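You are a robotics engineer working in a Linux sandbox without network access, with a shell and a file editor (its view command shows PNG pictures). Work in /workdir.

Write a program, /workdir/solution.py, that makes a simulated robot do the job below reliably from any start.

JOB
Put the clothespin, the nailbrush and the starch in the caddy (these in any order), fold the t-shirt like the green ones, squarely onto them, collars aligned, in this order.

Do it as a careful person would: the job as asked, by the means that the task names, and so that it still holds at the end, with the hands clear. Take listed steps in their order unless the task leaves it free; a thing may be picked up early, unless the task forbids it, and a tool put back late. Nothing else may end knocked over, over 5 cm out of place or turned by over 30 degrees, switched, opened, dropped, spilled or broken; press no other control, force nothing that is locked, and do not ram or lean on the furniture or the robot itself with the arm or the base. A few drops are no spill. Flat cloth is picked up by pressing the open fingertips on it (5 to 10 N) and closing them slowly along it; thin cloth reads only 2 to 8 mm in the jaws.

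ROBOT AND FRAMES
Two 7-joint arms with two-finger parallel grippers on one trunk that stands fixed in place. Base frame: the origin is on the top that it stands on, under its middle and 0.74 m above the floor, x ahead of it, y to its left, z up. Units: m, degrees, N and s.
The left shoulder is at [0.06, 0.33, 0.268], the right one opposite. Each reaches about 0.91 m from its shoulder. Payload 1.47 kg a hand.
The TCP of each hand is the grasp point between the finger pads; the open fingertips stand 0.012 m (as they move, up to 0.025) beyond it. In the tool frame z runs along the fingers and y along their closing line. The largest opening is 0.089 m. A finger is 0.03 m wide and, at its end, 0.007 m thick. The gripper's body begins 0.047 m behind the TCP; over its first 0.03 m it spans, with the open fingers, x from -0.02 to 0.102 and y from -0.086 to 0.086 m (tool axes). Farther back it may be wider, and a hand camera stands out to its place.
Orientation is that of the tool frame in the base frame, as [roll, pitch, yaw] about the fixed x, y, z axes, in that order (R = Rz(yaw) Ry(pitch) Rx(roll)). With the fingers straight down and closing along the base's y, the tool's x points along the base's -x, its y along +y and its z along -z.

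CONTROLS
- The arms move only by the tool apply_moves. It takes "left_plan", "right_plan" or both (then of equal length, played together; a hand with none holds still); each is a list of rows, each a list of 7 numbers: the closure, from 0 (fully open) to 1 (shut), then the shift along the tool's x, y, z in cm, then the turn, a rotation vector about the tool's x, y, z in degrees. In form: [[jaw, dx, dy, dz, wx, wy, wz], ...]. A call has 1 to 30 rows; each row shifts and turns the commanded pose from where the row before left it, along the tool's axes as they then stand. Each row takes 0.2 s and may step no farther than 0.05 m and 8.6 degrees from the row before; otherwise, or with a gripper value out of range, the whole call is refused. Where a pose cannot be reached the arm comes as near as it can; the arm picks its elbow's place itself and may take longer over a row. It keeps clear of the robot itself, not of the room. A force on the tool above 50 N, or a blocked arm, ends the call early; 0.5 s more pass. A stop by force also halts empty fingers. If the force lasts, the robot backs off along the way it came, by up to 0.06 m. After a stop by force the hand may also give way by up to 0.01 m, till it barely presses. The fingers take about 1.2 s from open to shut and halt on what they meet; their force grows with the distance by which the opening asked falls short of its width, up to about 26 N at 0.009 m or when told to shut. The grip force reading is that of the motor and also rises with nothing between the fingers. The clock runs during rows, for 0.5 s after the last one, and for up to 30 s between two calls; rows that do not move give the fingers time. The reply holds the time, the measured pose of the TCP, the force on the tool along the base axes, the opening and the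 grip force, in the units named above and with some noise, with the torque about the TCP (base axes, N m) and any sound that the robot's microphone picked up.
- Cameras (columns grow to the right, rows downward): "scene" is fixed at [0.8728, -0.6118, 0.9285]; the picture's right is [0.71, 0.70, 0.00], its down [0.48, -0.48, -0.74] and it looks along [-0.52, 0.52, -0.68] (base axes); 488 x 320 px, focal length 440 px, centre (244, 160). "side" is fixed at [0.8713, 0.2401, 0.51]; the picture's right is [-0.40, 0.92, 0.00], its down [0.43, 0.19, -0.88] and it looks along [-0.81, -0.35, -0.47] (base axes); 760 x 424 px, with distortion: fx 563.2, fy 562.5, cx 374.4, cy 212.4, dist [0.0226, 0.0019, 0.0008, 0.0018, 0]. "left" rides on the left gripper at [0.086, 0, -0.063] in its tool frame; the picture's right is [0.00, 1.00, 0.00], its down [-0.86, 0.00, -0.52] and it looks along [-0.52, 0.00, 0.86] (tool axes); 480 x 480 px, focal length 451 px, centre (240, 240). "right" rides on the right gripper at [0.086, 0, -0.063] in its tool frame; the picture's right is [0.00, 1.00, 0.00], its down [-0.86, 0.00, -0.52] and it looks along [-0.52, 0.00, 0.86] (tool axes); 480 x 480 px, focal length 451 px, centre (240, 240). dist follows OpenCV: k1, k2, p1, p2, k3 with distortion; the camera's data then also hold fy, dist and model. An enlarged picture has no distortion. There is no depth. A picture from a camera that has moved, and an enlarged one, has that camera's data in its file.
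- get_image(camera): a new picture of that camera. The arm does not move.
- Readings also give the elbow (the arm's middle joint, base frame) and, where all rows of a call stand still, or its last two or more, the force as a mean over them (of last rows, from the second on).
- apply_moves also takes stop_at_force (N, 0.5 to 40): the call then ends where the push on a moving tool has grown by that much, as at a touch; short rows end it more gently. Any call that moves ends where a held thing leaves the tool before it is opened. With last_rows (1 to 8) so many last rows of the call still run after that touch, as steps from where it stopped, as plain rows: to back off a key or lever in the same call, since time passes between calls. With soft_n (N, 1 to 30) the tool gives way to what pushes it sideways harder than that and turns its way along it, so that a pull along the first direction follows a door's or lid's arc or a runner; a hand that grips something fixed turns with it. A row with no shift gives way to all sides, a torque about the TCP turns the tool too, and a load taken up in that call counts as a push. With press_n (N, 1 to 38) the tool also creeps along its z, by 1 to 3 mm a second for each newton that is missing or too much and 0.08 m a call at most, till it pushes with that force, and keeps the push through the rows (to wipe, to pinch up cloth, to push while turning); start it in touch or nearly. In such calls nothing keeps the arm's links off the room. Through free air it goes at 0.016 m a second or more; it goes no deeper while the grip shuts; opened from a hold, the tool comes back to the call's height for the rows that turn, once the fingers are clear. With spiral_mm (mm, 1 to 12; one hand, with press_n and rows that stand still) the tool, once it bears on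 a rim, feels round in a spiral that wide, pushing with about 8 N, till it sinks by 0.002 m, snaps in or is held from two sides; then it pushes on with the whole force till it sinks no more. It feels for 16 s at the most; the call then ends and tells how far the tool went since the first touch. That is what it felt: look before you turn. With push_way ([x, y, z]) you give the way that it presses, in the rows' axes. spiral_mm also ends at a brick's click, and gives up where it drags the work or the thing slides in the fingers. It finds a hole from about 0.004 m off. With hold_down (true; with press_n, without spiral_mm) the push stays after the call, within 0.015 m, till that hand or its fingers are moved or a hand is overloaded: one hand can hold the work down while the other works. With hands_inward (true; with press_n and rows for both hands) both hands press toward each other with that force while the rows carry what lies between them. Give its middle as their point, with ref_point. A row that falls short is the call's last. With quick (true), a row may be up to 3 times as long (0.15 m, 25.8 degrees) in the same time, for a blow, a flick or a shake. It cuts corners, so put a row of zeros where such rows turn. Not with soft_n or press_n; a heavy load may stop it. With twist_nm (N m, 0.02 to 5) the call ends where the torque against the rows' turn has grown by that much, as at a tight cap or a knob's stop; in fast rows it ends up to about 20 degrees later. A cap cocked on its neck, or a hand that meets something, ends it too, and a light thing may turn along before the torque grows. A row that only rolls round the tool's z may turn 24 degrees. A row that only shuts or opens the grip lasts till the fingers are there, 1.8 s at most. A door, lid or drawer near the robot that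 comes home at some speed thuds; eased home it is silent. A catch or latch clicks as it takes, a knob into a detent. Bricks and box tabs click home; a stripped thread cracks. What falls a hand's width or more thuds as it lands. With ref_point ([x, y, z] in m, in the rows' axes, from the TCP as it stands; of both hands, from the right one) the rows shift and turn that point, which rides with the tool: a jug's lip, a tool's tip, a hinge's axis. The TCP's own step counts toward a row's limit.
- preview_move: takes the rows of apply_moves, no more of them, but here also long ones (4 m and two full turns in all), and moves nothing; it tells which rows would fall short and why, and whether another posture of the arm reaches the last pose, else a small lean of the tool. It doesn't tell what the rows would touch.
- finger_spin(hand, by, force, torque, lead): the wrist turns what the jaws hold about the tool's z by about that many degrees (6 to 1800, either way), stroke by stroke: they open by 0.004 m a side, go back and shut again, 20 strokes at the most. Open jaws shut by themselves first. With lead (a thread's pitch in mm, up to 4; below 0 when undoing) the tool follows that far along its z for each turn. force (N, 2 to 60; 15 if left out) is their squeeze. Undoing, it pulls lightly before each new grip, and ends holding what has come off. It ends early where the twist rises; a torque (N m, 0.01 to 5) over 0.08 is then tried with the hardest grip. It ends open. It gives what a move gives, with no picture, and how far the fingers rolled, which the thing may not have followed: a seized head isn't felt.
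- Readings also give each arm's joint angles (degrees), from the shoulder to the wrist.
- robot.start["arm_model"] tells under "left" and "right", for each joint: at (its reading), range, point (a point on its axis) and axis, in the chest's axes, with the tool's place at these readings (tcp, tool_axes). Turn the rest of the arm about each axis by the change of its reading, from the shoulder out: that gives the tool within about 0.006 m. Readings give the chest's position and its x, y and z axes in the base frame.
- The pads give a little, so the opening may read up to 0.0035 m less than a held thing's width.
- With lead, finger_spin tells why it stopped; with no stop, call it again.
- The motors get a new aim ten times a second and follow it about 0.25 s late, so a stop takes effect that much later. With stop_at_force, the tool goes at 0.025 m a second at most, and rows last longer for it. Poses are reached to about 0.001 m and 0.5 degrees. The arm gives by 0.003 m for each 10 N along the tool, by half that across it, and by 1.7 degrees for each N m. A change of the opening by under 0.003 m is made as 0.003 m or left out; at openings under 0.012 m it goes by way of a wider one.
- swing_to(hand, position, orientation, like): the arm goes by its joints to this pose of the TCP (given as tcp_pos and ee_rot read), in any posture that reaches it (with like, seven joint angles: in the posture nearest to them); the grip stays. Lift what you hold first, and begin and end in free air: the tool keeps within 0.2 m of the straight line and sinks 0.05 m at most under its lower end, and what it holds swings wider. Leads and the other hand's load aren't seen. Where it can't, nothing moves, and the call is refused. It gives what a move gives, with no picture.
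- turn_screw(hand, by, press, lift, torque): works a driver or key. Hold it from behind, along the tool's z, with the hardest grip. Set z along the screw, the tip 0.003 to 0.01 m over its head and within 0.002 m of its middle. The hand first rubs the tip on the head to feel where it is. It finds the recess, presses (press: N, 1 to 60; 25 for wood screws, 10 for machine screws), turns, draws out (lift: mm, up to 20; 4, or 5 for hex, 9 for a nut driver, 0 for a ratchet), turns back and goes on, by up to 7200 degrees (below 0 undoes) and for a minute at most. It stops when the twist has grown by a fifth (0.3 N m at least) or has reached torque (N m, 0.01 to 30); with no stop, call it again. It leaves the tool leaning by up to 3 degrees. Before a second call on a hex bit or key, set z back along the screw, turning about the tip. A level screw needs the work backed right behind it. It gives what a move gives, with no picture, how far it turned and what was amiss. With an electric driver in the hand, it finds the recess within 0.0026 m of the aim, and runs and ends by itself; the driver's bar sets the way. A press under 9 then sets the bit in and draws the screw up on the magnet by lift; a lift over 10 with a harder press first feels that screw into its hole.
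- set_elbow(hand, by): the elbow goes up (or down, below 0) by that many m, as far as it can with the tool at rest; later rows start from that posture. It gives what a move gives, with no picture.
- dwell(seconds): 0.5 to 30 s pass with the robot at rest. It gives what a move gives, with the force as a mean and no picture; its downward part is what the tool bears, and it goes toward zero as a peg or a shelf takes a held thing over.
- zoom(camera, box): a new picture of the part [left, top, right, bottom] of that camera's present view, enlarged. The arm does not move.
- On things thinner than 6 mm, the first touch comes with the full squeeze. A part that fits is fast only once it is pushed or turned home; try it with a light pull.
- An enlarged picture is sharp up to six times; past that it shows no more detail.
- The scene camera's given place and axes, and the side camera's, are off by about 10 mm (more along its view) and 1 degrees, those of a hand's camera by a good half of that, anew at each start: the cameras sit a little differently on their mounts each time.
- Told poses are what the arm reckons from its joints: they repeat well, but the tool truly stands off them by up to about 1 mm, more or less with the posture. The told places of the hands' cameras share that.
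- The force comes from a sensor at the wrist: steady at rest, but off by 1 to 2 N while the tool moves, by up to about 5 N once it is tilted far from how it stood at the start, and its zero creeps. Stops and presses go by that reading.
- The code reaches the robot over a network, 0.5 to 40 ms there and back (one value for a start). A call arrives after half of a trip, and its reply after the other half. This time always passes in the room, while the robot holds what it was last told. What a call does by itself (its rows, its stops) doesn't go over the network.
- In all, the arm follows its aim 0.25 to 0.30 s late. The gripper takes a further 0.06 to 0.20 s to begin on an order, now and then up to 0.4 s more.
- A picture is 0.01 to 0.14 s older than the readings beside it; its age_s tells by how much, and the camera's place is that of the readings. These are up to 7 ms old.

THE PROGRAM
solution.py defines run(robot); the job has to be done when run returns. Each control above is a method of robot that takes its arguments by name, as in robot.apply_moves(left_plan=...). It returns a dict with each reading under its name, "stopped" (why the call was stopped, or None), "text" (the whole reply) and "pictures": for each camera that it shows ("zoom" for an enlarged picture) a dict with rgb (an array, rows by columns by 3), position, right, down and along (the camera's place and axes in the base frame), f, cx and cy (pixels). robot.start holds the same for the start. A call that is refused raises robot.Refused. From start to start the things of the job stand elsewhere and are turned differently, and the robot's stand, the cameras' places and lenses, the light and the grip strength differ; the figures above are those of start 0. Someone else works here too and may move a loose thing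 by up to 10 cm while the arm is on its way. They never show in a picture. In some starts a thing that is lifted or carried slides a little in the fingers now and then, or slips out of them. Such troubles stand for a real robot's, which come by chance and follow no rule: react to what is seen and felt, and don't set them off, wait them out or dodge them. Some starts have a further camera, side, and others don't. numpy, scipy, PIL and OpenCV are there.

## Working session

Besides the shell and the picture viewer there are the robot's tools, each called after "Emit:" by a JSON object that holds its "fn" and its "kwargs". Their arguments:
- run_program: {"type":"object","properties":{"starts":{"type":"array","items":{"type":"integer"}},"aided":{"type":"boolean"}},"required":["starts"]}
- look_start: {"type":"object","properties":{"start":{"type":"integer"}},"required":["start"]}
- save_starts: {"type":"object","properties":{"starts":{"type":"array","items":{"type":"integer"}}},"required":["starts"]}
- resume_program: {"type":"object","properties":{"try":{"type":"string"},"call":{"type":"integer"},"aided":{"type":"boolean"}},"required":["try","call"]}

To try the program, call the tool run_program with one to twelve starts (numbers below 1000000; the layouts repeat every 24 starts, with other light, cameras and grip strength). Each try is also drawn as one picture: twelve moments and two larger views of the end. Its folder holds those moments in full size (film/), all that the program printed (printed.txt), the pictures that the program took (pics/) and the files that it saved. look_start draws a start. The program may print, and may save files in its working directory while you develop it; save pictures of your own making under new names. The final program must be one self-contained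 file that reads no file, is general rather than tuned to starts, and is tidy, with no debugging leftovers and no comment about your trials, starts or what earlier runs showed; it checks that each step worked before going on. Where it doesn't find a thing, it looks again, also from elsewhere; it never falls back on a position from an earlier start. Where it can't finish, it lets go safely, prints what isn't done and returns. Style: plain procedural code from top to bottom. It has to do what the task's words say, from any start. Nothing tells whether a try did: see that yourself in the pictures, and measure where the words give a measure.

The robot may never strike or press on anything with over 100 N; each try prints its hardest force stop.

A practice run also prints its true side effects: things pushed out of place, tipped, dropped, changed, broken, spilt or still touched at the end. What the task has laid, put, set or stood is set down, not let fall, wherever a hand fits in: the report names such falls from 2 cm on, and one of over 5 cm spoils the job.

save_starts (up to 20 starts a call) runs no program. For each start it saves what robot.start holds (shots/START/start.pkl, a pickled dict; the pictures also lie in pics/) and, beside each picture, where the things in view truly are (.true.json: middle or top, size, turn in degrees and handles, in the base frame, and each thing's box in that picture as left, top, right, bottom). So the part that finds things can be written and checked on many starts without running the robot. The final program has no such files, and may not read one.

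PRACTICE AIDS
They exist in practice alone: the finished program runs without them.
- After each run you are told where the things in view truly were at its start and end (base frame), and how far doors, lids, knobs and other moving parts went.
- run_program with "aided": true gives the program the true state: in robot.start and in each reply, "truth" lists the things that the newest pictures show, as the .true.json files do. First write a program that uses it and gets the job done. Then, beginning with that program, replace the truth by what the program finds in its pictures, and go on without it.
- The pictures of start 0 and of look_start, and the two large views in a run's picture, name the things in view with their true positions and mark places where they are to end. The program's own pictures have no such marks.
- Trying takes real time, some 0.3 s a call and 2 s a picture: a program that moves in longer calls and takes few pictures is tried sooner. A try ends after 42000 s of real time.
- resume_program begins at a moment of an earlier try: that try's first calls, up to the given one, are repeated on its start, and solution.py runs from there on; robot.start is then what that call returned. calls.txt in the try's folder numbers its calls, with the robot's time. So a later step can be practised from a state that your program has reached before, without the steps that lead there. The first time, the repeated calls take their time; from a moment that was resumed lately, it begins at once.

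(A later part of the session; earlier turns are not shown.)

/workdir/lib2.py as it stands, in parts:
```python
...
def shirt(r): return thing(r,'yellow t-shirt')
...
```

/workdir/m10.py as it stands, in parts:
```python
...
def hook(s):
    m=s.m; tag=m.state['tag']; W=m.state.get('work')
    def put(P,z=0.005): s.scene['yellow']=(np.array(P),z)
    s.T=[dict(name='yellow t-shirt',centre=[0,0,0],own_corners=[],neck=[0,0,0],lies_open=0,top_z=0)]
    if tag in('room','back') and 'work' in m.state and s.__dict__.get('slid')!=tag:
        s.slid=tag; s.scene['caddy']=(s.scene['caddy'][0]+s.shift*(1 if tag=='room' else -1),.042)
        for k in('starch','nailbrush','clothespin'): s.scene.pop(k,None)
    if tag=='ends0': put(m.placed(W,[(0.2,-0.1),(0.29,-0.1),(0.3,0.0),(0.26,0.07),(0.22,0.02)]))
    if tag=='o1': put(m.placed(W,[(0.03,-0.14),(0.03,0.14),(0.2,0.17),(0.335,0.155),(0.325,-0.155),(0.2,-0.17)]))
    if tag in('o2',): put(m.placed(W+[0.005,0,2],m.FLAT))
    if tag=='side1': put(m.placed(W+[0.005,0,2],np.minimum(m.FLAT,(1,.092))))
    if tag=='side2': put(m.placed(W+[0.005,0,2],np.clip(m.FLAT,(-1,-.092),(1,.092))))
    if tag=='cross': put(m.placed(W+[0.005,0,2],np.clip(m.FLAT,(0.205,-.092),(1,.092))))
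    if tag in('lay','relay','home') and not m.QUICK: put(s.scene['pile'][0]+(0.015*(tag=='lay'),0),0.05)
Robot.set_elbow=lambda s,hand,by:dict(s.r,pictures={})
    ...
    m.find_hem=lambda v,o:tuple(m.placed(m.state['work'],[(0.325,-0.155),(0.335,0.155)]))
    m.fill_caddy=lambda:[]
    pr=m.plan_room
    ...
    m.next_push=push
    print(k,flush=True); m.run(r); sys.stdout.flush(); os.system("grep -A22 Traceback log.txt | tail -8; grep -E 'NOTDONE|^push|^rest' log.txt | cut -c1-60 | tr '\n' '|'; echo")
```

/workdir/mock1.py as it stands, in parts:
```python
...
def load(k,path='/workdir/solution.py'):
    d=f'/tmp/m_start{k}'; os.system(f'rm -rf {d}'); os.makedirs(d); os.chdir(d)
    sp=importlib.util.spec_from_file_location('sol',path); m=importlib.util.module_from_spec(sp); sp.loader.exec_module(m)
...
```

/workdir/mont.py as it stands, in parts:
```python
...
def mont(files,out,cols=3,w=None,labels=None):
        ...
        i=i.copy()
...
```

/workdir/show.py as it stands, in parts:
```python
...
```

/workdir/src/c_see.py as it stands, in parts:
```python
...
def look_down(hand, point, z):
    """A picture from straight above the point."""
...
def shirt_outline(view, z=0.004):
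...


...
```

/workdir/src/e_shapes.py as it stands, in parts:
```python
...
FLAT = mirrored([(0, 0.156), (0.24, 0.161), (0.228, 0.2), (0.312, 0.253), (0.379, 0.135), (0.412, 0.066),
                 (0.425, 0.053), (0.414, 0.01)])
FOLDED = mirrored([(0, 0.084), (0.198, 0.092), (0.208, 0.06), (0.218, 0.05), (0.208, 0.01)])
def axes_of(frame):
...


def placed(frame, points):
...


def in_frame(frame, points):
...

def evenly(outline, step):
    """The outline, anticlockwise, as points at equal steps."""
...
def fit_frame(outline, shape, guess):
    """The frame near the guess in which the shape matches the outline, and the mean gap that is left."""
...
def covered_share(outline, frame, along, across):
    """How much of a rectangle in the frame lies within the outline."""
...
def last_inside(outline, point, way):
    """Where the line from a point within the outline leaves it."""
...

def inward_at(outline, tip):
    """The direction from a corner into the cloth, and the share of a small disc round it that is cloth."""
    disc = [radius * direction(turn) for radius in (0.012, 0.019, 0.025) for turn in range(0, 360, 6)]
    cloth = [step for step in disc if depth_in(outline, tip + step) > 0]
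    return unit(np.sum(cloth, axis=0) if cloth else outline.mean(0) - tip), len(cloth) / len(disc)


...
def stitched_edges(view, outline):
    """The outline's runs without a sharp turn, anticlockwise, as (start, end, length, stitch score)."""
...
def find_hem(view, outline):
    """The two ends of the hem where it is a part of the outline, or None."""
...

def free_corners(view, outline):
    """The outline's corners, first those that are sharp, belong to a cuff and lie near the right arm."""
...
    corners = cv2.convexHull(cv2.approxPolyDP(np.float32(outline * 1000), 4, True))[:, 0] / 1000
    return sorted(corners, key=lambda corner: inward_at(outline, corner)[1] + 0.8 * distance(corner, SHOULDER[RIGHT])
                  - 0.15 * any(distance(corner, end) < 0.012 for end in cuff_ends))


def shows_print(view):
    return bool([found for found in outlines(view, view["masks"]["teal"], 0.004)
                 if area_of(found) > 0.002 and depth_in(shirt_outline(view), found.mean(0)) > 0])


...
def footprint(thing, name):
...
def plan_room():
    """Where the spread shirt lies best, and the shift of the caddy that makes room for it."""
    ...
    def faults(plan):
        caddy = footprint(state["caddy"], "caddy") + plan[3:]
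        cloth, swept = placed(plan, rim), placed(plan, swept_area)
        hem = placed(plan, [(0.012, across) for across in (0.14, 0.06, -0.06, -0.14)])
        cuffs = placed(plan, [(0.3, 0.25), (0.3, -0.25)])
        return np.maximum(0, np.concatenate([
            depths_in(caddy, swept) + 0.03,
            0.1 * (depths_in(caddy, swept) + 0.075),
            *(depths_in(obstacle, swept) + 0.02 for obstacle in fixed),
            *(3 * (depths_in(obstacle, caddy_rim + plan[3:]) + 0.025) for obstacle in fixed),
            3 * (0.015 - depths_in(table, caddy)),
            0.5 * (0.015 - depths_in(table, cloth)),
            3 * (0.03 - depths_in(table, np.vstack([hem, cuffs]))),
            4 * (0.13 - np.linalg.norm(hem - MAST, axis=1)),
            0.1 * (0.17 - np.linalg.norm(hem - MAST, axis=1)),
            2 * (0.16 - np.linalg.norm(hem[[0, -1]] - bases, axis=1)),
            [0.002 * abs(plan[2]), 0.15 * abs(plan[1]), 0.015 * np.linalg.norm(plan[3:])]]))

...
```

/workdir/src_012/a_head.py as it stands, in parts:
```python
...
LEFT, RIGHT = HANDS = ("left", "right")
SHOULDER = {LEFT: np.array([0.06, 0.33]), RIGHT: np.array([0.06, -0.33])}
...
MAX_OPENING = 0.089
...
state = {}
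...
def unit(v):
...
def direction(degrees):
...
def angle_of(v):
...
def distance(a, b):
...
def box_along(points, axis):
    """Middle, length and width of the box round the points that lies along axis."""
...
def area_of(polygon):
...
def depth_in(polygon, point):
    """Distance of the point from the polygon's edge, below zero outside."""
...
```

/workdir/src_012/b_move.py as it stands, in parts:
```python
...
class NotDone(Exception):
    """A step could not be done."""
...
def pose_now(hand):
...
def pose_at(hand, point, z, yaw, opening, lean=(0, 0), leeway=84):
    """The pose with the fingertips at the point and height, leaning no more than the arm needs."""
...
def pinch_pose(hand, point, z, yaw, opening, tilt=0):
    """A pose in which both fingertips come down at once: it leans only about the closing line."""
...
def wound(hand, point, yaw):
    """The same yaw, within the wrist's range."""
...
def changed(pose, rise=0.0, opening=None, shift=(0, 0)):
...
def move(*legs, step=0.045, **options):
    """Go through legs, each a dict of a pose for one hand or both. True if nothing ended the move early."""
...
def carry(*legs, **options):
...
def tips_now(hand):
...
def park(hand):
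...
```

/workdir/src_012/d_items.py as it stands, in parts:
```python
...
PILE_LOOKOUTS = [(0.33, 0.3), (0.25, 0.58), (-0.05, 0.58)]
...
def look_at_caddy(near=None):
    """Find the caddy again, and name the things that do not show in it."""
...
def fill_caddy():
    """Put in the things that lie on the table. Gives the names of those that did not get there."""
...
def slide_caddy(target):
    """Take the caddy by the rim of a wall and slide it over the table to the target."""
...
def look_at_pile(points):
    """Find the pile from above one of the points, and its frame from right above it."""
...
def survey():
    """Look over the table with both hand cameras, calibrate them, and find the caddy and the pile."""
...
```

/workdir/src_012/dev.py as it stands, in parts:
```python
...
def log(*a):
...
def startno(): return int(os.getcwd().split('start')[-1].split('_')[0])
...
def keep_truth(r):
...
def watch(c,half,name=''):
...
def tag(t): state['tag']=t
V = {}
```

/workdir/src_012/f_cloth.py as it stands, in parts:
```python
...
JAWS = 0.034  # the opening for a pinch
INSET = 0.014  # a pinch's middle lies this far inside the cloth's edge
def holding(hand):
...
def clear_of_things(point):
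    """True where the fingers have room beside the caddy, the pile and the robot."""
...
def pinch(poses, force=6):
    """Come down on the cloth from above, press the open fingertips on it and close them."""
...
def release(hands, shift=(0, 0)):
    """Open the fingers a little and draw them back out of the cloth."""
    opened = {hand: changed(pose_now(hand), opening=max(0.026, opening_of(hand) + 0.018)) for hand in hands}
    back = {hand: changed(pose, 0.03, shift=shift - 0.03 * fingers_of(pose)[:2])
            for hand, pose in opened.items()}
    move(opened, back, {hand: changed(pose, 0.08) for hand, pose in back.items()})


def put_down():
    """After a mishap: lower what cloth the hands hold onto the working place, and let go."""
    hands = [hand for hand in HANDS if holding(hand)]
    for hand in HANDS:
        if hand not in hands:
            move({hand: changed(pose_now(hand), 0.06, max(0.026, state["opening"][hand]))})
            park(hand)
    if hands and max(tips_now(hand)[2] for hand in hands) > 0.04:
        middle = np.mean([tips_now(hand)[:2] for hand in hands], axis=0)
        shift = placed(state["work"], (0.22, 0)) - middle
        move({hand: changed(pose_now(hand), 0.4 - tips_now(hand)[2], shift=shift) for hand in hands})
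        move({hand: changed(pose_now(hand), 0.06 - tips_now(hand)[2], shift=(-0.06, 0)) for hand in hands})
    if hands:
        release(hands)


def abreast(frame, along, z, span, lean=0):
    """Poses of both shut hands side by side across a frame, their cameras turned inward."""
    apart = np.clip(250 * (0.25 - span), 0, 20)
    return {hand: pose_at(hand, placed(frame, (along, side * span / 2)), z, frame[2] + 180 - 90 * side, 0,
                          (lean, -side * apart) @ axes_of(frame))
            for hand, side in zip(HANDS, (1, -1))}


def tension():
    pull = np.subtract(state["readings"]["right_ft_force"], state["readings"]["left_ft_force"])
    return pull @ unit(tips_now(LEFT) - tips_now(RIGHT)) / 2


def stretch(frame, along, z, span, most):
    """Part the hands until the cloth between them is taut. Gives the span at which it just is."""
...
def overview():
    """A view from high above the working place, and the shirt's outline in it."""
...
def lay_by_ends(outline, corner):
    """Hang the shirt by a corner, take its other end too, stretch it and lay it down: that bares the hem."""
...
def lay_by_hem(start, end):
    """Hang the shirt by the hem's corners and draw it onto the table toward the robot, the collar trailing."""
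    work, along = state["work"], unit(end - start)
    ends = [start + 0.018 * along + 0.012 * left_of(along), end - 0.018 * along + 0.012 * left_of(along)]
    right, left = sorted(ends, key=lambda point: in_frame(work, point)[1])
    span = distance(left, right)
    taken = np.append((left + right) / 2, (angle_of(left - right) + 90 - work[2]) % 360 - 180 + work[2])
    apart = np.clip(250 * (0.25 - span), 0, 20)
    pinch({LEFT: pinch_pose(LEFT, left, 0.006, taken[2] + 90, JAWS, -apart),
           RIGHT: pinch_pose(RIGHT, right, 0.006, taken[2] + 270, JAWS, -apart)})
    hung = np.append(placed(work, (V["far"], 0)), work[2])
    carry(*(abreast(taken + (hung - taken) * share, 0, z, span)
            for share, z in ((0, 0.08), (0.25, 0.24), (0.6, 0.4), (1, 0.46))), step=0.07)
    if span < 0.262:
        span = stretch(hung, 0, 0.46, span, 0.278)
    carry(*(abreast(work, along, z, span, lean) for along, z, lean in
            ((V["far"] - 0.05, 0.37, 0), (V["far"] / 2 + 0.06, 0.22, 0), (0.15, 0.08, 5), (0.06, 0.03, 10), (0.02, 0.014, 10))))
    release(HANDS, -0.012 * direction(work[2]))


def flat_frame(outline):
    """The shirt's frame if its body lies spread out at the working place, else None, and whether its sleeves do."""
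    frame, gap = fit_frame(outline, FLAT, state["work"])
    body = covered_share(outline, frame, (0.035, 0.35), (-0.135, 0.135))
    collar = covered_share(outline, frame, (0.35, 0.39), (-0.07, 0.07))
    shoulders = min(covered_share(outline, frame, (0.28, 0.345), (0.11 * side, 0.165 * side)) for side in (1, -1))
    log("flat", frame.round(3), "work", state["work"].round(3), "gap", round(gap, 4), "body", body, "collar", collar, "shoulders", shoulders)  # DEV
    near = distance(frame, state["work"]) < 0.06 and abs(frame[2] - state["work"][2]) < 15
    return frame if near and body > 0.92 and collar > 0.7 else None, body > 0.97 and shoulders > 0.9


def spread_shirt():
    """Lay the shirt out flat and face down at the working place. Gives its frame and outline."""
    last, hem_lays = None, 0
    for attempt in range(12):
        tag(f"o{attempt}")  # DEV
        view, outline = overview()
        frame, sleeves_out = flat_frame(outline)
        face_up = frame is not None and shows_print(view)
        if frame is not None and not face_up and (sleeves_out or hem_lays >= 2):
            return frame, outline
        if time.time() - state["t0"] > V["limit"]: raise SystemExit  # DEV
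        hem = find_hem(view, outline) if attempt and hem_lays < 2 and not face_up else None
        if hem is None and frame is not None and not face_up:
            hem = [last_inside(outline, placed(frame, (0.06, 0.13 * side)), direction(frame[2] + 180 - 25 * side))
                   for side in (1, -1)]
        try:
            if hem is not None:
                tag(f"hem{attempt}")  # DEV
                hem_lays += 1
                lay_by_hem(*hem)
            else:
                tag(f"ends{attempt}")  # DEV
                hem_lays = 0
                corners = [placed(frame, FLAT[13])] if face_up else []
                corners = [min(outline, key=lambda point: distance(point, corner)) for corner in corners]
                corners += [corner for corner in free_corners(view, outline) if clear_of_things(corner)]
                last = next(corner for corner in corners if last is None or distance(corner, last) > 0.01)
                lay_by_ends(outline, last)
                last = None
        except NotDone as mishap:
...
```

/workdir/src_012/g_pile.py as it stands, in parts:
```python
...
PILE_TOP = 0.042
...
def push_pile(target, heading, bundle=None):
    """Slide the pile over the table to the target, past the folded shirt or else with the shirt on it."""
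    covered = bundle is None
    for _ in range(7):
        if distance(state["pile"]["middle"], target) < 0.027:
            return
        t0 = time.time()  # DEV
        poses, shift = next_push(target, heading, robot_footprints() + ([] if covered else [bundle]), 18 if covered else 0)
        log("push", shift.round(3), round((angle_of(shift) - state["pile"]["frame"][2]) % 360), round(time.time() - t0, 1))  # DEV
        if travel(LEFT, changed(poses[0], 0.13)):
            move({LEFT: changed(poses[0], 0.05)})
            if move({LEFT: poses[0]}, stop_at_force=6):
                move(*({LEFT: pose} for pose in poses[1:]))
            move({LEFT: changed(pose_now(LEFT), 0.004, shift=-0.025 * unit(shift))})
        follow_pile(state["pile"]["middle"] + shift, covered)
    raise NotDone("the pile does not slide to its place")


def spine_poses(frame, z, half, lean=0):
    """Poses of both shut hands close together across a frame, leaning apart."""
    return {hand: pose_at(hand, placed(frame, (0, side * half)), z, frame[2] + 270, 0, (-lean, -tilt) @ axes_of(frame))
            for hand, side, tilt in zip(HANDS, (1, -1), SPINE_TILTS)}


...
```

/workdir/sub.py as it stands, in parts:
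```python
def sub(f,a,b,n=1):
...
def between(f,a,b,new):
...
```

```bash
cd /workdir; ./show.py a 5 310 '008_start21/14_*' '008_start3/12_*' '008_start8/18_*' '012_start231/14_*' '012_start256/15_*'; grep -E "^(pick|inside|failed)" runs/008_start3/log.txt runs/012_start256/log.txt | cut -c1-150 | head -20
```

```text
5
runs/008_start3/log.txt:inside {'nailbrush': 0.0, 'clothespin': 0.0, 'starch': 0.0}
runs/008_start3/log.txt:pick nailbrush [ 0.3279 -0.4312] 43.1 {'name': 'nailbrush', 'centre': [0.33, -0.431, 0.012], 'size': [0.078, 0.03, 0.024], 'ya
runs/008_start3/log.txt:inside {'nailbrush': 0.89, 'clothespin': 0.0, 'starch': 0.0}
runs/008_start3/log.txt:inside {'nailbrush': 0.91, 'clothespin': 0.0, 'starch': 0.0}
runs/008_start3/log.txt:inside {'nailbrush': 0.88, 'clothespin': 0.0, 'starch': 0.0}
runs/008_start3/log.txt:pick clothespin [ 0.4392 -0.4264] -87.4 {'name': 'clothespin', 'centre': [0.44, -0.429, 0.008], 'size': [0.085, 0.022, 0.016],
runs/008_start3/log.txt:inside {'nailbrush': 0.93, 'clothespin': 0.77, 'starch': 0.0}
runs/008_start3/log.txt:pick starch [ 0.3291 -0.5584] 117.3 {'name': 'starch', 'centre': [0.333, -0.558, 0.013], 'size': [0.066, 0.036, 0.026], 'yaw':
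runs/008_start3/log.txt:inside {'nailbrush': 0.92, 'clothespin': 0.78, 'starch': 0.95}
runs/008_start3/log.txt:failed [] []
runs/008_start3/log.txt:inside {'nailbrush': 0.91, 'clothespin': 0.81, 'starch': 0.96}
runs/012_start256/log.txt:inside {'nailbrush': 0.0, 'clothespin': 0.0, 'starch': 0.0}
runs/012_start256/log.txt:pick nailbrush [ 0.3763 -0.0871] 142.1 {'name': 'nailbrush', 'centre': [0.378, -0.089, 0.012], 'size': [0.078, 0.03, 0.024],
runs/012_start256/log.txt:inside {'nailbrush': 0.91, 'clothespin': 0.0, 'starch': 0.0}
runs/012_start256/log.txt:pick clothespin [ 0.2517 -0.3296] -46.3 {'name': 'clothespin', 'centre': [0.255, -0.331, 0.008], 'size': [0.085, 0.022, 0.01
runs/012_start256/log.txt:inside {'nailbrush': 0.91, 'clothespin': 0.84, 'starch': 0.0}
runs/012_start256/log.txt:pick starch [ 0.3479 -0.1788] 78.1 {'name': 'starch', 'centre': [0.351, -0.18, 0.013], 'size': [0.066, 0.036, 0.026], 'yaw':
runs/012_start256/log.txt:inside {'nailbrush': 0.9, 'clothespin': 0.93, 'starch': 0.9}
runs/012_start256/log.txt:failed [] []
runs/012_start256/log.txt:inside {'nailbrush': 0.88, 'clothespin': 1.0, 'starch': 0.9}
```

View /workdir/view/a.png

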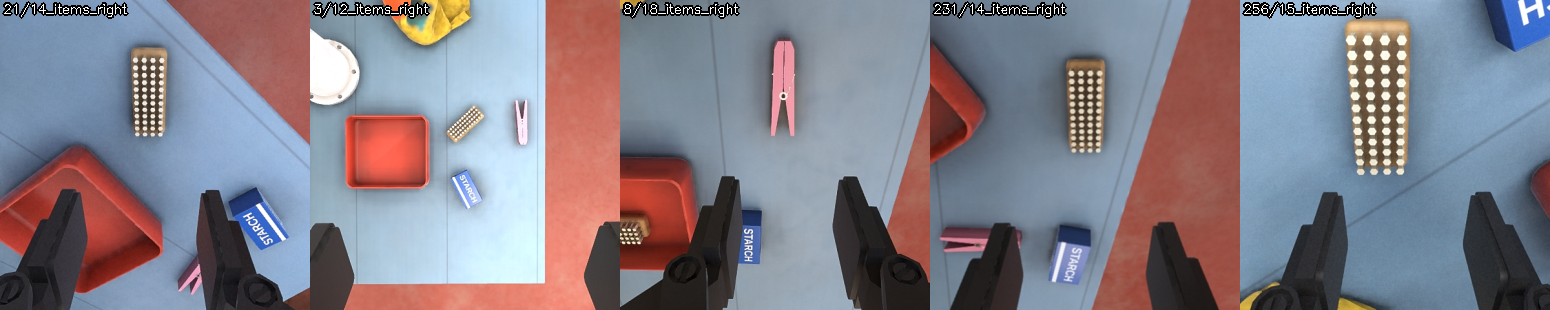

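```bash
cd /workdir; python3 - <<'E'
from sub import *
# ---- shapes
sub('src/e_shapes.py','''def inward_at(outline, tip):''','''def neck_of(outline, frame):
    """The point midway between the collar's two tips, or None where they do not show."""
    local = in_frame(frame, outline)
    tips = [local[np.argmax(local @ (1, 0.3 * side) - (np.abs(local[:, 1]) > 0.095))] for side in (1, -1)]
    return placed(frame, np.mean(tips, axis=0)) if 0.08 < distance(*tips) < 0.112 else None


def toward(frame, neck):
    """The frame turned so that it points at the neck."""
    return frame if neck is None else np.append(frame[:2], angle_of(neck - frame[:2]))


def on_near_end(outline, frame):
    """The frame moved to the middle of the outline's near end."""
    inside = placed(frame, (in_frame(frame, outline)[:, 0].min() + 0.05, 0))
    ahead, left = axes_of(frame)
    middle = (last_inside(outline, inside, left) + last_inside(outline, inside, -left)) / 2
    ends = [last_inside(outline, middle + across * left, -ahead) for across in (-0.055, -0.03, 0.03, 0.055)]
    return np.append(np.mean(ends, axis=0), frame[2])


def inward_at(outline, tip):''')
between('src/e_shapes.py','def free_corners','def shows_print','''def free_corners(view, outline, favourite=None):
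    """The outline's corners, first those that are sharp, belong to a cuff and lie near the right arm or a favourite."""
    cuff_ends = [end for a, b, length, score in stitched_edges(view, outline)
                 if length < 0.125 and 0.035 < score < 0.115 for end in (a, b)]
    corners = cv2.convexHull(cv2.approxPolyDP(np.float32(outline * 1000), 4, True))[:, 0] / 1000
    goal, cuff_bonus = (SHOULDER[RIGHT], 0.15) if favourite is None else (favourite, 0.4)
    return sorted(corners, key=lambda corner: inward_at(outline, corner)[1] + 0.8 * distance(corner, goal)
                  - cuff_bonus * any(distance(corner, end) < 0.012 for end in cuff_ends))


''')
sub('src/e_shapes.py','[0.002 * abs(plan[2]),','[0.007 * abs(plan[2]),')
# ---- cloth
between('src/f_cloth.py','def put_down','def abreast','''def put_down():
    """Lower what cloth the hands hold onto the working place, and let go."""
    hands = [hand for hand in HANDS if holding(hand)]
    for hand in HANDS:
        if hand not in hands:
            move({hand: changed(pose_now(hand), 0.06, max(0.026, state["opening"][hand]))})
            park(hand)
    if hands and max(tips_now(hand)[2] for hand in hands) > 0.04:
        for along, across, z in ((0.3, 0.04, 0.45), (0.2, -0.1 if len(hands) == 1 else 0.02, 0.06)):
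            shift = placed(state["work"], (along, across)) - np.mean([tips_now(hand)[:2] for hand in hands], axis=0)
            move({hand: pose_at(hand, tips_now(hand)[:2] + shift, z, pose_now(hand)[3], 0, pose_now(hand)[4:6])
                  for hand in hands})
    if hands:
        release(hands)


def fetch_shirt(outline):
    """Bring the shirt to the working place with the left hand, from the pile or from wherever it lies."""
    spots = [(corner + outline.mean(0)) / 2 for corner in evenly(outline, 0.02)]
    point = max(spots, key=lambda spot: depth_in(outline, spot))
    try:
        pinch({LEFT: pinch_pose(LEFT, point, 0.075, wound(LEFT, point, 240), 0.05)})
        carry({LEFT: pose_at(LEFT, point, 0.45, pose_now(LEFT)[3], 0)}, step=0.07)
    except NotDone as mishap:
        log("NOTDONE", mishap)  # DEV
        pass
    put_down()


''')
sub('src/f_cloth.py','''(V["far"], 0))''','''(0.555, 0))''')
sub('src/f_cloth.py','''            ((V["far"] - 0.05, 0.37, 0), (V["far"] / 2 + 0.06, 0.22, 0), (0.15''','''            ((0.505, 0.37, 0), (0.338, 0.22, 0), (0.15''')
between('src/f_cloth.py','def flat_frame',None,'''def flat_frame(outline):
    """The shirt's frame if its body lies spread out at the working place, else None, and whether all of it does."""
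    frame, gap = fit_frame(outline, FLAT, state["work"])
    body = covered_share(outline, frame, (0.035, 0.35), (-0.135, 0.135))
    collar = covered_share(outline, frame, (0.35, 0.39), (-0.07, 0.07))
    shoulders = min(covered_share(outline, frame, (0.28, 0.345), (0.11 * side, 0.165 * side)) for side in (1, -1))
    log("flat", frame.round(3), "work", state["work"].round(3), "gap", round(gap, 4), "body", round(body, 2), "collar", round(collar, 2), "shoulders", round(shoulders, 2), neck_of(outline, frame))  # DEV
    if distance(frame, state["work"]) > 0.06 or abs(frame[2] - state["work"][2]) > 15 or body < 0.92 or collar < 0.7:
        return None, False
    neck = neck_of(outline, frame)
    return toward(on_near_end(outline, frame), neck), neck is not None and body > 0.97 and shoulders > 0.85


def corner_to_hang_by(view, outline, failures, face_up_frame):
    """The corner for the right hand, or None. After failures it is also tried with the shirt's other end."""
    if face_up_frame is not None:
        return min(outline, key=lambda point: distance(point, placed(face_up_frame, FLAT[13])))
    favourite = placed(state["work"], (0.03, 0.16)) if failures % 3 == 2 else None
    corners = [corner for corner in free_corners(view, outline, favourite)
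               if clear_of_things(corner) and distance(corner, SHOULDER[RIGHT]) < 0.71]
    return corners[failures // 3 % len(corners)] if corners else None


def spread_shirt():
    """Lay the shirt out flat and face down at the working place. Gives its frame and outline."""
    end_lays = hem_lays = 0
    for attempt in range(12):
        tag(f"o{attempt}")  # DEV
        view, outline = overview()
        frame, all_out = flat_frame(outline)
        face_up = frame is not None and shows_print(view)
        if all_out and not face_up:
            return frame, outline
        if time.time() - state["t0"] > V["limit"]: raise SystemExit  # DEV
        hem = None
        if attempt and hem_lays < 2 and not face_up:
            hem = find_hem(view, outline)
            if hem is None and frame is not None:
                hem = [last_inside(outline, placed(frame, (0.06, 0.13 * side)), direction(frame[2] + 180 - 25 * side))
                       for side in (1, -1)]
        try:
            if hem is not None:
                tag(f"hem{attempt}")  # DEV
                end_lays, hem_lays = 0, hem_lays + 1
                lay_by_hem(*hem)
            else:
                tag(f"ends{attempt}")  # DEV
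                corner = corner_to_hang_by(view, outline, end_lays, frame if face_up else None)
                end_lays, hem_lays = end_lays + 1, 0
                if corner is None:
                    fetch_shirt(outline)
                else:
                    lay_by_ends(outline, corner)
        except NotDone as mishap:
            log("NOTDONE", mishap)  # DEV
            put_down()
    raise NotDone("the t-shirt does not come to lie flat")


# ---------------------------------------------------------------- folding

def fold_over(poses, landings, end_height, turns=(0, 0)):
    """Pinch the cloth with the hands in these poses and carry it on arcs to their landing points."""
    try:
        pinch(poses)
        legs = [{} for _ in range(7)]
        for hand, turn in zip(poses, turns):
            point, pose = tips_now(hand)[:2], pose_now(hand)
            way, radius = unit(landings[hand] - point), distance(point, landings[hand]) / 2
            for leg, share in zip(legs, np.linspace(0, 1, 8)[1:]):
                z = 0.008 + (end_height - 0.008) * share + 0.72 * radius * np.sin(np.pi * share)
                leg[hand] = pose_at(hand, point + radius * (1 - np.cos(np.pi * share)) * way, z, pose[3] + turn * share,
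                                    0, pose[4:6] - share * (25 + pose[4:6] @ way) * way)
        carry(*legs)
    except NotDone as mishap:
        log("NOTDONE", mishap)  # DEV
        pass
    release([hand for hand in poses if state["opening"][hand] == 0])


def fold_side(outline, frame, side):
    """Fold a side of the face-down shirt in, farther at the hem, whose flap will give. Gives the new outline."""
    far, near = HANDS[::side]
    for _ in range(4):
        local = in_frame(frame, outline) * (1, side)
        sleeve = local[np.argmax(local[:, 1] - (local[:, 0] < 0.22))]
        hem = in_frame(frame, last_inside(outline, placed(frame, (0.05, 0)), side * axes_of(frame)[1])) * (1, side)
        crease = 0.098 - 0.003 * side - np.clip(0.17 * (0.245 - sleeve[1]), 0, 0.009)
        arcs = {near: (hem - (0, INSET), (0.06, 2 * V["hem"] - hem[1] + INSET)),
                far: (sleeve - (0, 0.017), (sleeve[0], 2 * crease - sleeve[1] + 0.017))}
        log("side", side, "hem", hem.round(3), "sleeve", sleeve.round(3), "crease", round(crease, 3))  # DEV
        arcs = {hand: placed(frame, np.array(arc) * (1, side)) for hand, arc in arcs.items() if arc[0][1] > 0.103}
        if not arcs:
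            return outline
        fold_over({hand: pinch_pose(hand, arc[0], 0.006, frame[2] + 180, JAWS) for hand, arc in arcs.items()},
                  {hand: arc[1] for hand, arc in arcs.items()}, 0.016)
        outline = overview()[1]
        if covered_share(outline, frame, (0.04, 0.36), (-0.055, 0.055)) < 0.95:
            raise NotDone("the t-shirt has slipped out of shape")
        local = in_frame(toward(frame, neck_of(outline, frame)), evenly(outline, 0.002))  # DEV
        bins = [local[np.abs(local[:, 0] - s) < 0.02, 1] for s in np.arange(0.03, 0.4, 0.04)]  # DEV
        log("strip", toward(frame, neck_of(outline, frame)).round(3), "s", local[:, 0].min().round(3), local[:, 0].max().round(3), [(int(b.min() * 1000), int(b.max() * 1000)) for b in bins if len(b)])  # DEV
    raise NotDone("a side of the t-shirt does not stay folded in")


def fold_across(outline, frame):
    """Fold the hem's end of the strip over toward the collar. Gives the outline that it then has."""
    for _ in range(3):
        local, poses, landings = in_frame(frame, outline), {}, {}
        for hand, side in zip(HANDS, (1, -1)):
            inward = direction(-45 * side)
            point = local[np.argmin(local @ inward)] + 0.019 * inward
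            poses[hand] = pinch_pose(hand, placed(frame, point), 0.008, frame[2] + 180 + 52 * side, JAWS, 15)
            landings[hand] = placed(frame, (2 * (local[:, 0].max() - 0.245) - point[0], point[1]))
            log("corner", point.round(3))  # DEV
        fold_over(poses, landings, 0.022, (35, -35))
        outline = shirt_outline(overview()[0], 0.01)
        _, length, width = box_along(outline, direction(frame[2]))
        log("bundle", round(length, 3), round(width, 3), round(area_of(outline) / length / width, 3))  # DEV
        if length < 0.38:
            break
    if not (0.2 < length < 0.24 and 0.165 < width < 0.205 and area_of(outline) > 0.82 * length * width):
        raise NotDone("the folded t-shirt is not of the pile's size")
    return outline


def fold_shirt():
    """Spread and fold the shirt at the working place. Gives its frame, on the spine, and its outline."""
    frame, outline = spread_shirt()
    for side in (1, -1):
        tag(f"side{(3 - side) // 2}")  # DEV
        outline = fold_side(outline, frame, side)
        neck = neck_of(outline, frame)
        if neck is None:
            raise NotDone("the collar does not show")
        frame = toward(frame, neck)
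    tag("cross")  # DEV
    frame = toward(on_near_end(outline, frame), neck)
    outline = fold_across(outline, frame)
    return toward(on_near_end(outline, frame), neck), outline
''')
sub('src/f_cloth.py','''    """Open the fingers a little and draw them back out of the cloth."""
''','''    """Open the fingers a little and draw them back out of the cloth."""
    if not hands:
        return
''')
sub('src/f_cloth.py','''    if hands:
        release(hands)
''','''    release(hands)
''')
# ---- pile
sub('src/g_pile.py','''            if move({LEFT: poses[0]}, stop_at_force=6):
                move(*({LEFT: pose} for pose in poses[1:]))''','''            move({LEFT: poses[0]}, stop_at_force=6)
            raised = pose_now(LEFT)[2] - poses[0][2]
            if raised < 0.012:
                move(*({LEFT: changed(pose, raised * (raised > 0.002))} for pose in poses[1:]))''')
between('src/g_pile.py','def spine_poses',None,'''def spine_poses(frame, z, lean=0):
    """Poses of both shut hands close together across a frame, leaning apart."""
    return {hand: pose_at(hand, placed(frame, (0, across)), z, frame[2] + 270, 0, (-lean, -tilt) @ axes_of(frame))
            for hand, (across, tilt) in SPINE_GRIPS.items()}


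SPINE_GRIPS = {LEFT: (0.07, 8), RIGHT: (-0.07, -12)}  # each hand's place across the shirt, and its tilt


def lay_on_pile(frame, outline):
    """Hang the folded shirt from its spine and lay it on the pile like a page, so that its front comes up."""
    pinch({hand: pinch_pose(hand, placed(frame, (V["inset"], across)), 0.014, frame[2] + 270, V["jaws"], tilt)
           for hand, (across, tilt) in SPINE_GRIPS.items()}, force=8)
    length = in_frame(frame, outline)[:, 0].max()
    hang = length - V["gather"]
    end = np.append(placed(state["pile"]["frame"], (0.102 + length / 2 - hang, 0)), state["pile"]["frame"][2] % 360 - 181.8)
    log("lay", frame.round(3), round(length, 3), end.round(3))  # DEV

    def shifted(start, along):
        return np.append(placed(start, (along, 0)), start[2])

    lifted, above = shifted(frame, 0.11), shifted(end, -hang - 0.005)
    carry(spine_poses(shifted(frame, 0.037), 0.08),
          *(spine_poses(lifted + (above - lifted) * share, PILE_TOP + hang + 0.04) for share in np.linspace(0, 1, 5)))
    watch([*above[:2], 0.17], 0.2, "over")  # DEV
    carry(*(spine_poses(end + (above - end) * share, PILE_TOP + 0.016 + rise * hang, lean) for share, rise, lean in
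            ((0.96, 0.85, 3), (0.72, 0.62, 11), (0.36, 0.32, 20), (0.11, 0.1, 25), (0, 0, 28))), step=0.03)
    release(HANDS)
    park(RIGHT)


def fault_on_pile():
    """What is amiss with the shirt on the pile, or None, and its outline."""
    frame = state["pile"]["frame"]
    view = look_down(LEFT, state["pile"]["middle"], 0.5)
    outline = shirt_outline(view, PILE_TOP + 0.016)
    watch([*state["pile"]["middle"], 0.04], 0.17, "res")  # DEV
    if outline is None or not shows_print(view):
        return "its front does not show", outline
    local, neck = in_frame(frame, evenly(outline, 0.002)), neck_of(outline, frame)
    beyond = np.array([FOLDED.min(0) - local.min(0), local.max(0) - FOLDED.max(0)]) - (0.005, 0.002)
    sides = [side * local[(side * local[:, 1] > 0) & (np.abs(local[:, 0] - 0.1) < 0.085), 1] for side in (1, -1)]
    log("result", beyond.round(3).tolist(), "fill", round(area_of(outline) / np.prod(np.ptp(local, axis=0)), 3), "neck", neck is not None and in_frame(frame, neck).round(3), "out", [len(s) and round(s.max() - np.median(s), 3) for s in sides])  # DEV
    if max(np.abs(beyond).max(), np.abs(beyond.sum(0)).max()) > 0.024:
        return "its edges are off the pile's", outline
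    if area_of(outline) < 0.8 * np.prod(np.ptp(local, axis=0)) or any(side.max() - np.median(side) > 0.017 for side in sides):
        return "it is not square", outline
    if neck is None or abs(in_frame(frame, neck)[1]) > 0.022:
        return "its collar is not in the middle", outline
    return None, outline
''')
open('src/h_run.py','w').write('''

# ---------------------------------------------------------------- the job

def shirt_hull(outline):
    return evenly(cv2.convexHull(np.float32(outline))[:, 0], 0.03)


def bring_pile(frame, outline):
    """Only the left hand reaches the pile where it stands, so slide it next to the folded shirt."""
    look_at_pile([state["pile"]["middle"], *PILE_LOOKOUTS])
    pile = state["pile"]
    state.setdefault("pile home", (pile["middle"], pile["frame"][2]))
    breadth = (footprint(pile, "pile") - pile["middle"])[:, 1].max()
    bundle = footprint(dict(middle=placed(frame, (0.11, 0)), axis=direction(frame[2])), "pile")
    push_pile(np.array([0.385, outline[:, 1].max() + 0.07 + breadth]), 180, bundle)


def return_pile(covered):
    """Slide the pile back to where it stood."""
    if "pile home" in state:
        push_pile(*state["pile home"], None if covered else shirt_hull(overview()[1]))


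def stack_shirt(last_chance):
    """Fold the shirt and lay it on the pile. Gives what is amiss, or None."""
    try:
        frame, outline = fold_shirt()
        watch([*outline.mean(0), 0.02], 0.17)  # DEV
        tag("dock")  # DEV
        bring_pile(frame, outline)
        tag("lay")  # DEV
        lay_on_pile(frame, outline)
    except NotDone as mishap:
        log("NOTDONE", mishap)  # DEV
        put_down()
        tag("undo")  # DEV
        return_pile(covered=False)
        return str(mishap)
    fault, outline = fault_on_pile()
    log("fault", fault)  # DEV
    if V["redo"] and not state.get("redone"): state["redone"] = fault = "forced"  # DEV
    elif V["redo"] is False: last_chance = True  # DEV
    if fault and not last_chance and outline is not None:
        tag("fetch")  # DEV
        fetch_shirt(outline)
    tag("home")  # DEV
    return_pile(covered=last_chance or not fault)
    if V["redo"] is False: return None  # DEV
    return fault


def run(robot):
    state.clear()
    state.update(robot=robot, readings=robot.start, opening={hand: MAX_OPENING for hand in HANDS},
                 mount={hand: np.zeros(6) for hand in HANDS}, greys={hand: np.zeros((0, 3)) for hand in HANDS})
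    variants(robot)  # DEV
    try:
        tag("survey")  # DEV
        survey()
        tag("items")  # DEV
        log("failed", fill_caddy(), look_at_caddy())  # DEV
        tag("room")  # DEV
        state["work"], shift = plan_room()
        home = state["caddy"]["middle"]
        log("room", state["work"].round(3), shift.round(3))  # DEV
        slide_caddy(home + shift)
        for attempt in range(3):
            fault = stack_shirt(last_chance=attempt == 2)
            if fault is None:
                break
        tag("back")  # DEV
        fault_on_pile()  # DEV
        park(LEFT)
        slide_caddy(home)
        park(RIGHT)
    except (Exception, SystemExit):  # DEV
        log(traceback.format_exc())  # DEV
''')
open('src/x013.py','w').write('''def variants(robot):
    keep_truth(robot.start); k = startno() // 24 % 12; state["t0"] = time.time()
    V.update(limit=4800, redo=False, hem=(0.078, 0.086)[k % 2])
    V.update([dict(inset=0.013, jaws=0.046, gather=0.035), dict(inset=0.009, jaws=0.038, gather=0.03)][k // 2 % 2])
    log(k, V)
''')
E
./b.sh h_run.py x013.py; sed -e "s/if tag in('lay','relay','home') and not m.QUICK: put(s.scene\['pile'\]\[0\]+(0.015\*(tag=='lay'),0),0.05)/if tag in('lay','home','back'): put(s.scene['pile'][0],0.05)/" -e "s/if tag=='side1': put.*/tp=lambda P,lo:np.c_[P[:,0],np.clip(P[:,1],-lo*np.interp(P[:,0],[0,.24],[.066,.089]),np.interp(P[:,0],[0,.24],[.066,.089]))]; F=m.evenly(m.FLAT,.004)\n    if tag=='side1': put(m.placed(W+[0.005,0,2],tp(F,9)))/" -e "s/if tag=='side2': put.*/if tag=='side2': put(m.placed(W+[0.005,0,2],tp(F,1)))/" -e "s/m.fill_caddy=lambda:\[\]/m.fill_caddy=lambda:[]; m.shows_print=lambda v:m.state['tag'] in('lay','back')/" -e "s/'NOTDONE|^push|^rest'/'NOTDONE|^room|^fault|^corner'/" m10.py > m13.py; python3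 m13.py 0 1 3 16 6 2>&1 | cut -c1-260
```

```text
0
room [0.08  0.    0.069] [ 0.038 -0.181]|corner [0.014 0.051]|corner [ 0.015 -0.053]|fault None|
1
room [0.082 0.    0.024] [ 0.038 -0.185]|corner [0.014 0.051]|corner [ 0.015 -0.053]|fault None|
3
  WARN lay arms grip cam (np.float64(0.016), ([0.27, 0.28, 0.29], [0.31, 0.14, 0.29]))
room [ 0.084 -0.022 -4.054] [-0.  0.]|NOTDONE there is no room for the fingers|corner [0.014 0.052]|corner [ 0.015 -0.052]|fault None|
16
  WARN lay arms grip cam (np.float64(0.019), ([0.26, 0.33, 0.29], [0.33, 0.2, 0.29]))
room [ 0.081 -0.    -0.012] [ 0.038 -0.185]|corner [0.014 0.051]|corner [ 0.015 -0.053]|fault None|
6
room [0.104 0.014 0.044] [-0.011 -0.181]|corner [0.014 0.051]|corner [ 0.015 -0.053]|fault None|
```

```bash
cd /workdir; ls shots/19/pics; python3 - <<'E'
import pickle,cv2,numpy as np,glob
from mont import mont
L=pickle.load(open('layouts.pkl','rb')); P=pickle.load(open('places.pkl','rb'))
for k in (18,19):
    print(k,{n:(t.get('centre'),t.get('yaw')) for n,t in L[k].items()})
print(P.keys() if hasattr(P,'keys') else len(P))
ims=[cv2.imread(f) for f in sorted(glob.glob('shots/19/pics/*s[ci]*.png'))+sorted(glob.glob('shots/18/pics/*scene.png'))]
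mont([cv2.resize(i,None,fx=400/i.shape[0],fy=400/i.shape[0]) for i in ims],'view/b.png',3,None,['']*len(ims))
E
ls runs | grep -E "start(19|18)$"; grep -vE "^  \[|swung" runs/008_start19/log.txt | cut -c1-250 | head -20; grep -E "stopped|blocked|short" runs/008_start19/log.txt | cut -c1-330 | head -8
```

```text
000_left.json
000_left.png
000_left.true.json
000_right.json
000_right.png
000_right.true.json
000_scene.json
000_scene.png
000_scene.true.json
000_side.json
000_side.png
000_side.true.json
18 {'clothespin': ([0.357, -0.03, 0.008], -8.0), 'line caddy': (None, -162.0), 'nailbrush': ([0.429, -0.244, 0.012], 13.0), 'starch': ([0.467, 0.08, 0.013], -60.0), 'yellow t-shirt': ([0.332, 0.271, 0.024], None), 'caddy': ([0.268, -0.185, 0.021], -162.0), 'folded green t-shirt': ([0.293, 0.5, 0.01], 69.0)}
19 {'clothespin': ([0.428, 0.079, 0.008], 162.0), 'line caddy': (None, 135.0), 'nailbrush': ([0.485, -0.053, 0.012], 167.0), 'starch': ([0.559, -0.137, 0.013], 135.0), 'yellow t-shirt': ([0.098, 0.135, 0.024], None), 'caddy': ([0.332, -0.141, 0.021], 135.0)}
dict_keys([0, 1, 2, 3, 4, 5, 6, 7, 9, 10, 11, 12, 14, 15, 16, 17, 19, 20, 21, 22, 23])
004_start19
005_start19
008_start18
008_start19
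010_start18
0 {'lay': [(0.54, 0.46, 0), (0.49, 0.37, 0), (0.33, 0.22, 0), (0.15, 0.08, 5), (0.06, 0.03, 10), (0.02, 0.014, 10)], 'speed': 0.045, 'arc': 0.8, 'lean': 25, 'crease': 0.104, 'hands': 1, 'most': 60, 'inset': 0.014, 'jaws': 0.04}
mount {'left': [0.6, 9.3, 13.2, 0.0, 0.1, -0.3], 'right': [-0.0, -1.2, 2.9, -0.1, 0.3, -0.2]} 285
pile [-3.70000e-02  5.16000e-01  2.31794e+02] [-0.109  0.433] 0.009 {'name': 'folded green t-shirt', 'centre': [-0.111, 0.431, 0.01], 'size': [0.189, 0.229, 0.021], 'yaw': 144.0, 'tilt': 0, 'foot_top_z': [-0.002, 0.022]}
joints left [65.2, -61.4, -59.0, 131.0, -48.7, 92.0, -35.3] [-0.0022, 0.5709, 0.4321]
raised left [3.4, -23.4, -20.0, 135.5, -8.5, 67.0, -71.6] [-0.01, 0.3522, 0.557] 24.0 time_s: 24.0 left_tcp_pos: [0.3998, 0.4491, 0.2457] left_ee_rot: [179.9, 0.0, -59.9] left_ft_force: [0.2, -0.2, -0.5] left_wrist_torque: [0.03, 0.04, 
inside {'nailbrush': 0.0, 'clothespin': 0.0, 'starch': 0.0}
pick nailbrush [ 0.4844 -0.0536] 167.3 {'name': 'nailbrush', 'centre': [0.485, -0.053, 0.012], 'size': [0.078, 0.03, 0.024], 'yaw': 167.0, 'tilt': 0, 'foot_top_z': [0.0, 0.024]}
inside {'nailbrush': 0.89, 'clothespin': 0.0, 'starch': 0.0}
pick clothespin [0.426  0.0789] -18.3 {'name': 'clothespin', 'centre': [0.428, 0.079, 0.008], 'size': [0.085, 0.022, 0.016], 'yaw': 162.0, 'tilt': 0, 'foot_top_z': [0.0, 0.016]}
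inside {'nailbrush': 0.88, 'clothespin': 0.0, 'starch': 0.0}
pick clothespin [0.4189 0.1567] -17.9 {'name': 'clothespin', 'centre': [0.42, 0.154, 0.008], 'size': [0.085, 0.022, 0.016], 'yaw': 162.0, 'tilt': 0, 'foot_top_z': [0.0, 0.016]}
inside {'nailbrush': 0.9, 'clothespin': 0.76, 'starch': 0.0}
pick starch [ 0.5592 -0.1379] 136.0 {'name': 'starch', 'centre': [0.559, -0.137, 0.013], 'size': [0.066, 0.036, 0.026], 'yaw': 135.0, 'tilt': 0, 'foot_top_z': [0.0, 0.026]}
inside {'nailbrush': 0.92, 'clothespin': 0.75, 'starch': 0.94}
failed [] []
room [ 0.088 -0.038 -7.301] [-0.096 -0.229] [ 0.336 -0.135] {'name': 'caddy', 'centre': [0.332, -0.141, 0.021], 'size': [0.135, 0.15, 0.042], 'yaw': 135.0, 'tilt': 0, 'foot_top_z': [0.0, 0.042]}
inside {'nailbrush': 1.0, 'clothespin': 0.8, 'starch': 1.0}
slid [ 0.241 -0.364] [ 0.241 -0.369] {'name': 'caddy', 'centre': [0.234, -0.368, 0.021], 'size': [0.135, 0.15, 0.042], 'yaw': 135.0, 'tilt': 0, 'foot_top_z': [0.0, 0.042]}
joints right [18.6, -26.6, -33.2, 135.4, -15.2, 68.1, -65.8] [-0.0179, -0.387, 0.55]
raised right [8.9, -24.3, -25.0, 135.6, -10.8, 67.1, -69.8] [-0.0131, -0.3639, 0.555] 117.9 time_s: 117.9 left_tcp_pos: [0.3336, 0.0022, 0.5613] left_ee_rot: [-179.8, -30.8, -97.5] left_ft_force: [-0.1, 0.7, -0.2] left_wrist_torque: [-0.08, 0
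  [items] rows 2 t 40.9 real 15 r [0.342, -0.166, 0.007] [225, 0, 0] F[-0.1, -0.2, 0.3] o0.0301 g28.5 e0.10 stopped in row 2 (right hand): the force on the tool changed by as much as was asked; the commanded pose now lies on the row's line, as far along as the tool got
  [items] rows 4 t 77.8 real 9 r [0.326, -0.141, 0.298] [249, 1, 16] F[-0.2, 0.1, 0.1] o0.0889 g0.1 e-0.03 stopped in row 4 (right hand): the arm was blocked (upper arm on something outside); the commanded pose is now the measured one
  [items] rows 2 t 93.9 real 13 r [0.364, -0.11, 0.005] [225, 0, 0] F[0.2, 0.1, 0.9] o0.0651 g10.0 e0.12 stopped in row 2 (right hand): the force on the tool changed by as much as was asked; the commanded pose now lies on the row's line, as far along as the tool got
  [items] rows 4 t 98.2 real 8 r [0.365, -0.123, 0.227] [240, 1, 11] F[0.5, 1.4, -0.3] o0.0886 g0.1 e0.04 stopped in row 3 (right hand): the arm was blocked (upper arm on something outside); the commanded pose is now the measured one
  [room] rows 4 t 109.8 real 6 r [0.285, -0.409, 0.068] [225, 0, 0] F[0.0, -0.1, 0.3] o0.0241 g0.1 e-0.10 stopped in row 4 (right hand): the arm was blocked (upper arm on something outside); the commanded pose is now the measured one
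  [room] rows 4 t 111.5 real 4 r [0.286, -0.411, 0.09] [228, -1, 2] F[-0.1, 0.0, 0.1] o0.0889 g0.1 e-0.10 stopped in row 2 (right hand): the arm was blocked (upper arm on something outside); the commanded pose is now the measured one
  [room] rows 4 t 113.2 real 6 r [0.295, -0.392, 0.121] [231, -2, 4] F[-0.1, -0.1, 0.3] o0.0889 g0.0 e-0.10 stopped in row 2 (right hand): the arm was blocked; the commanded pose is now the measured one
```

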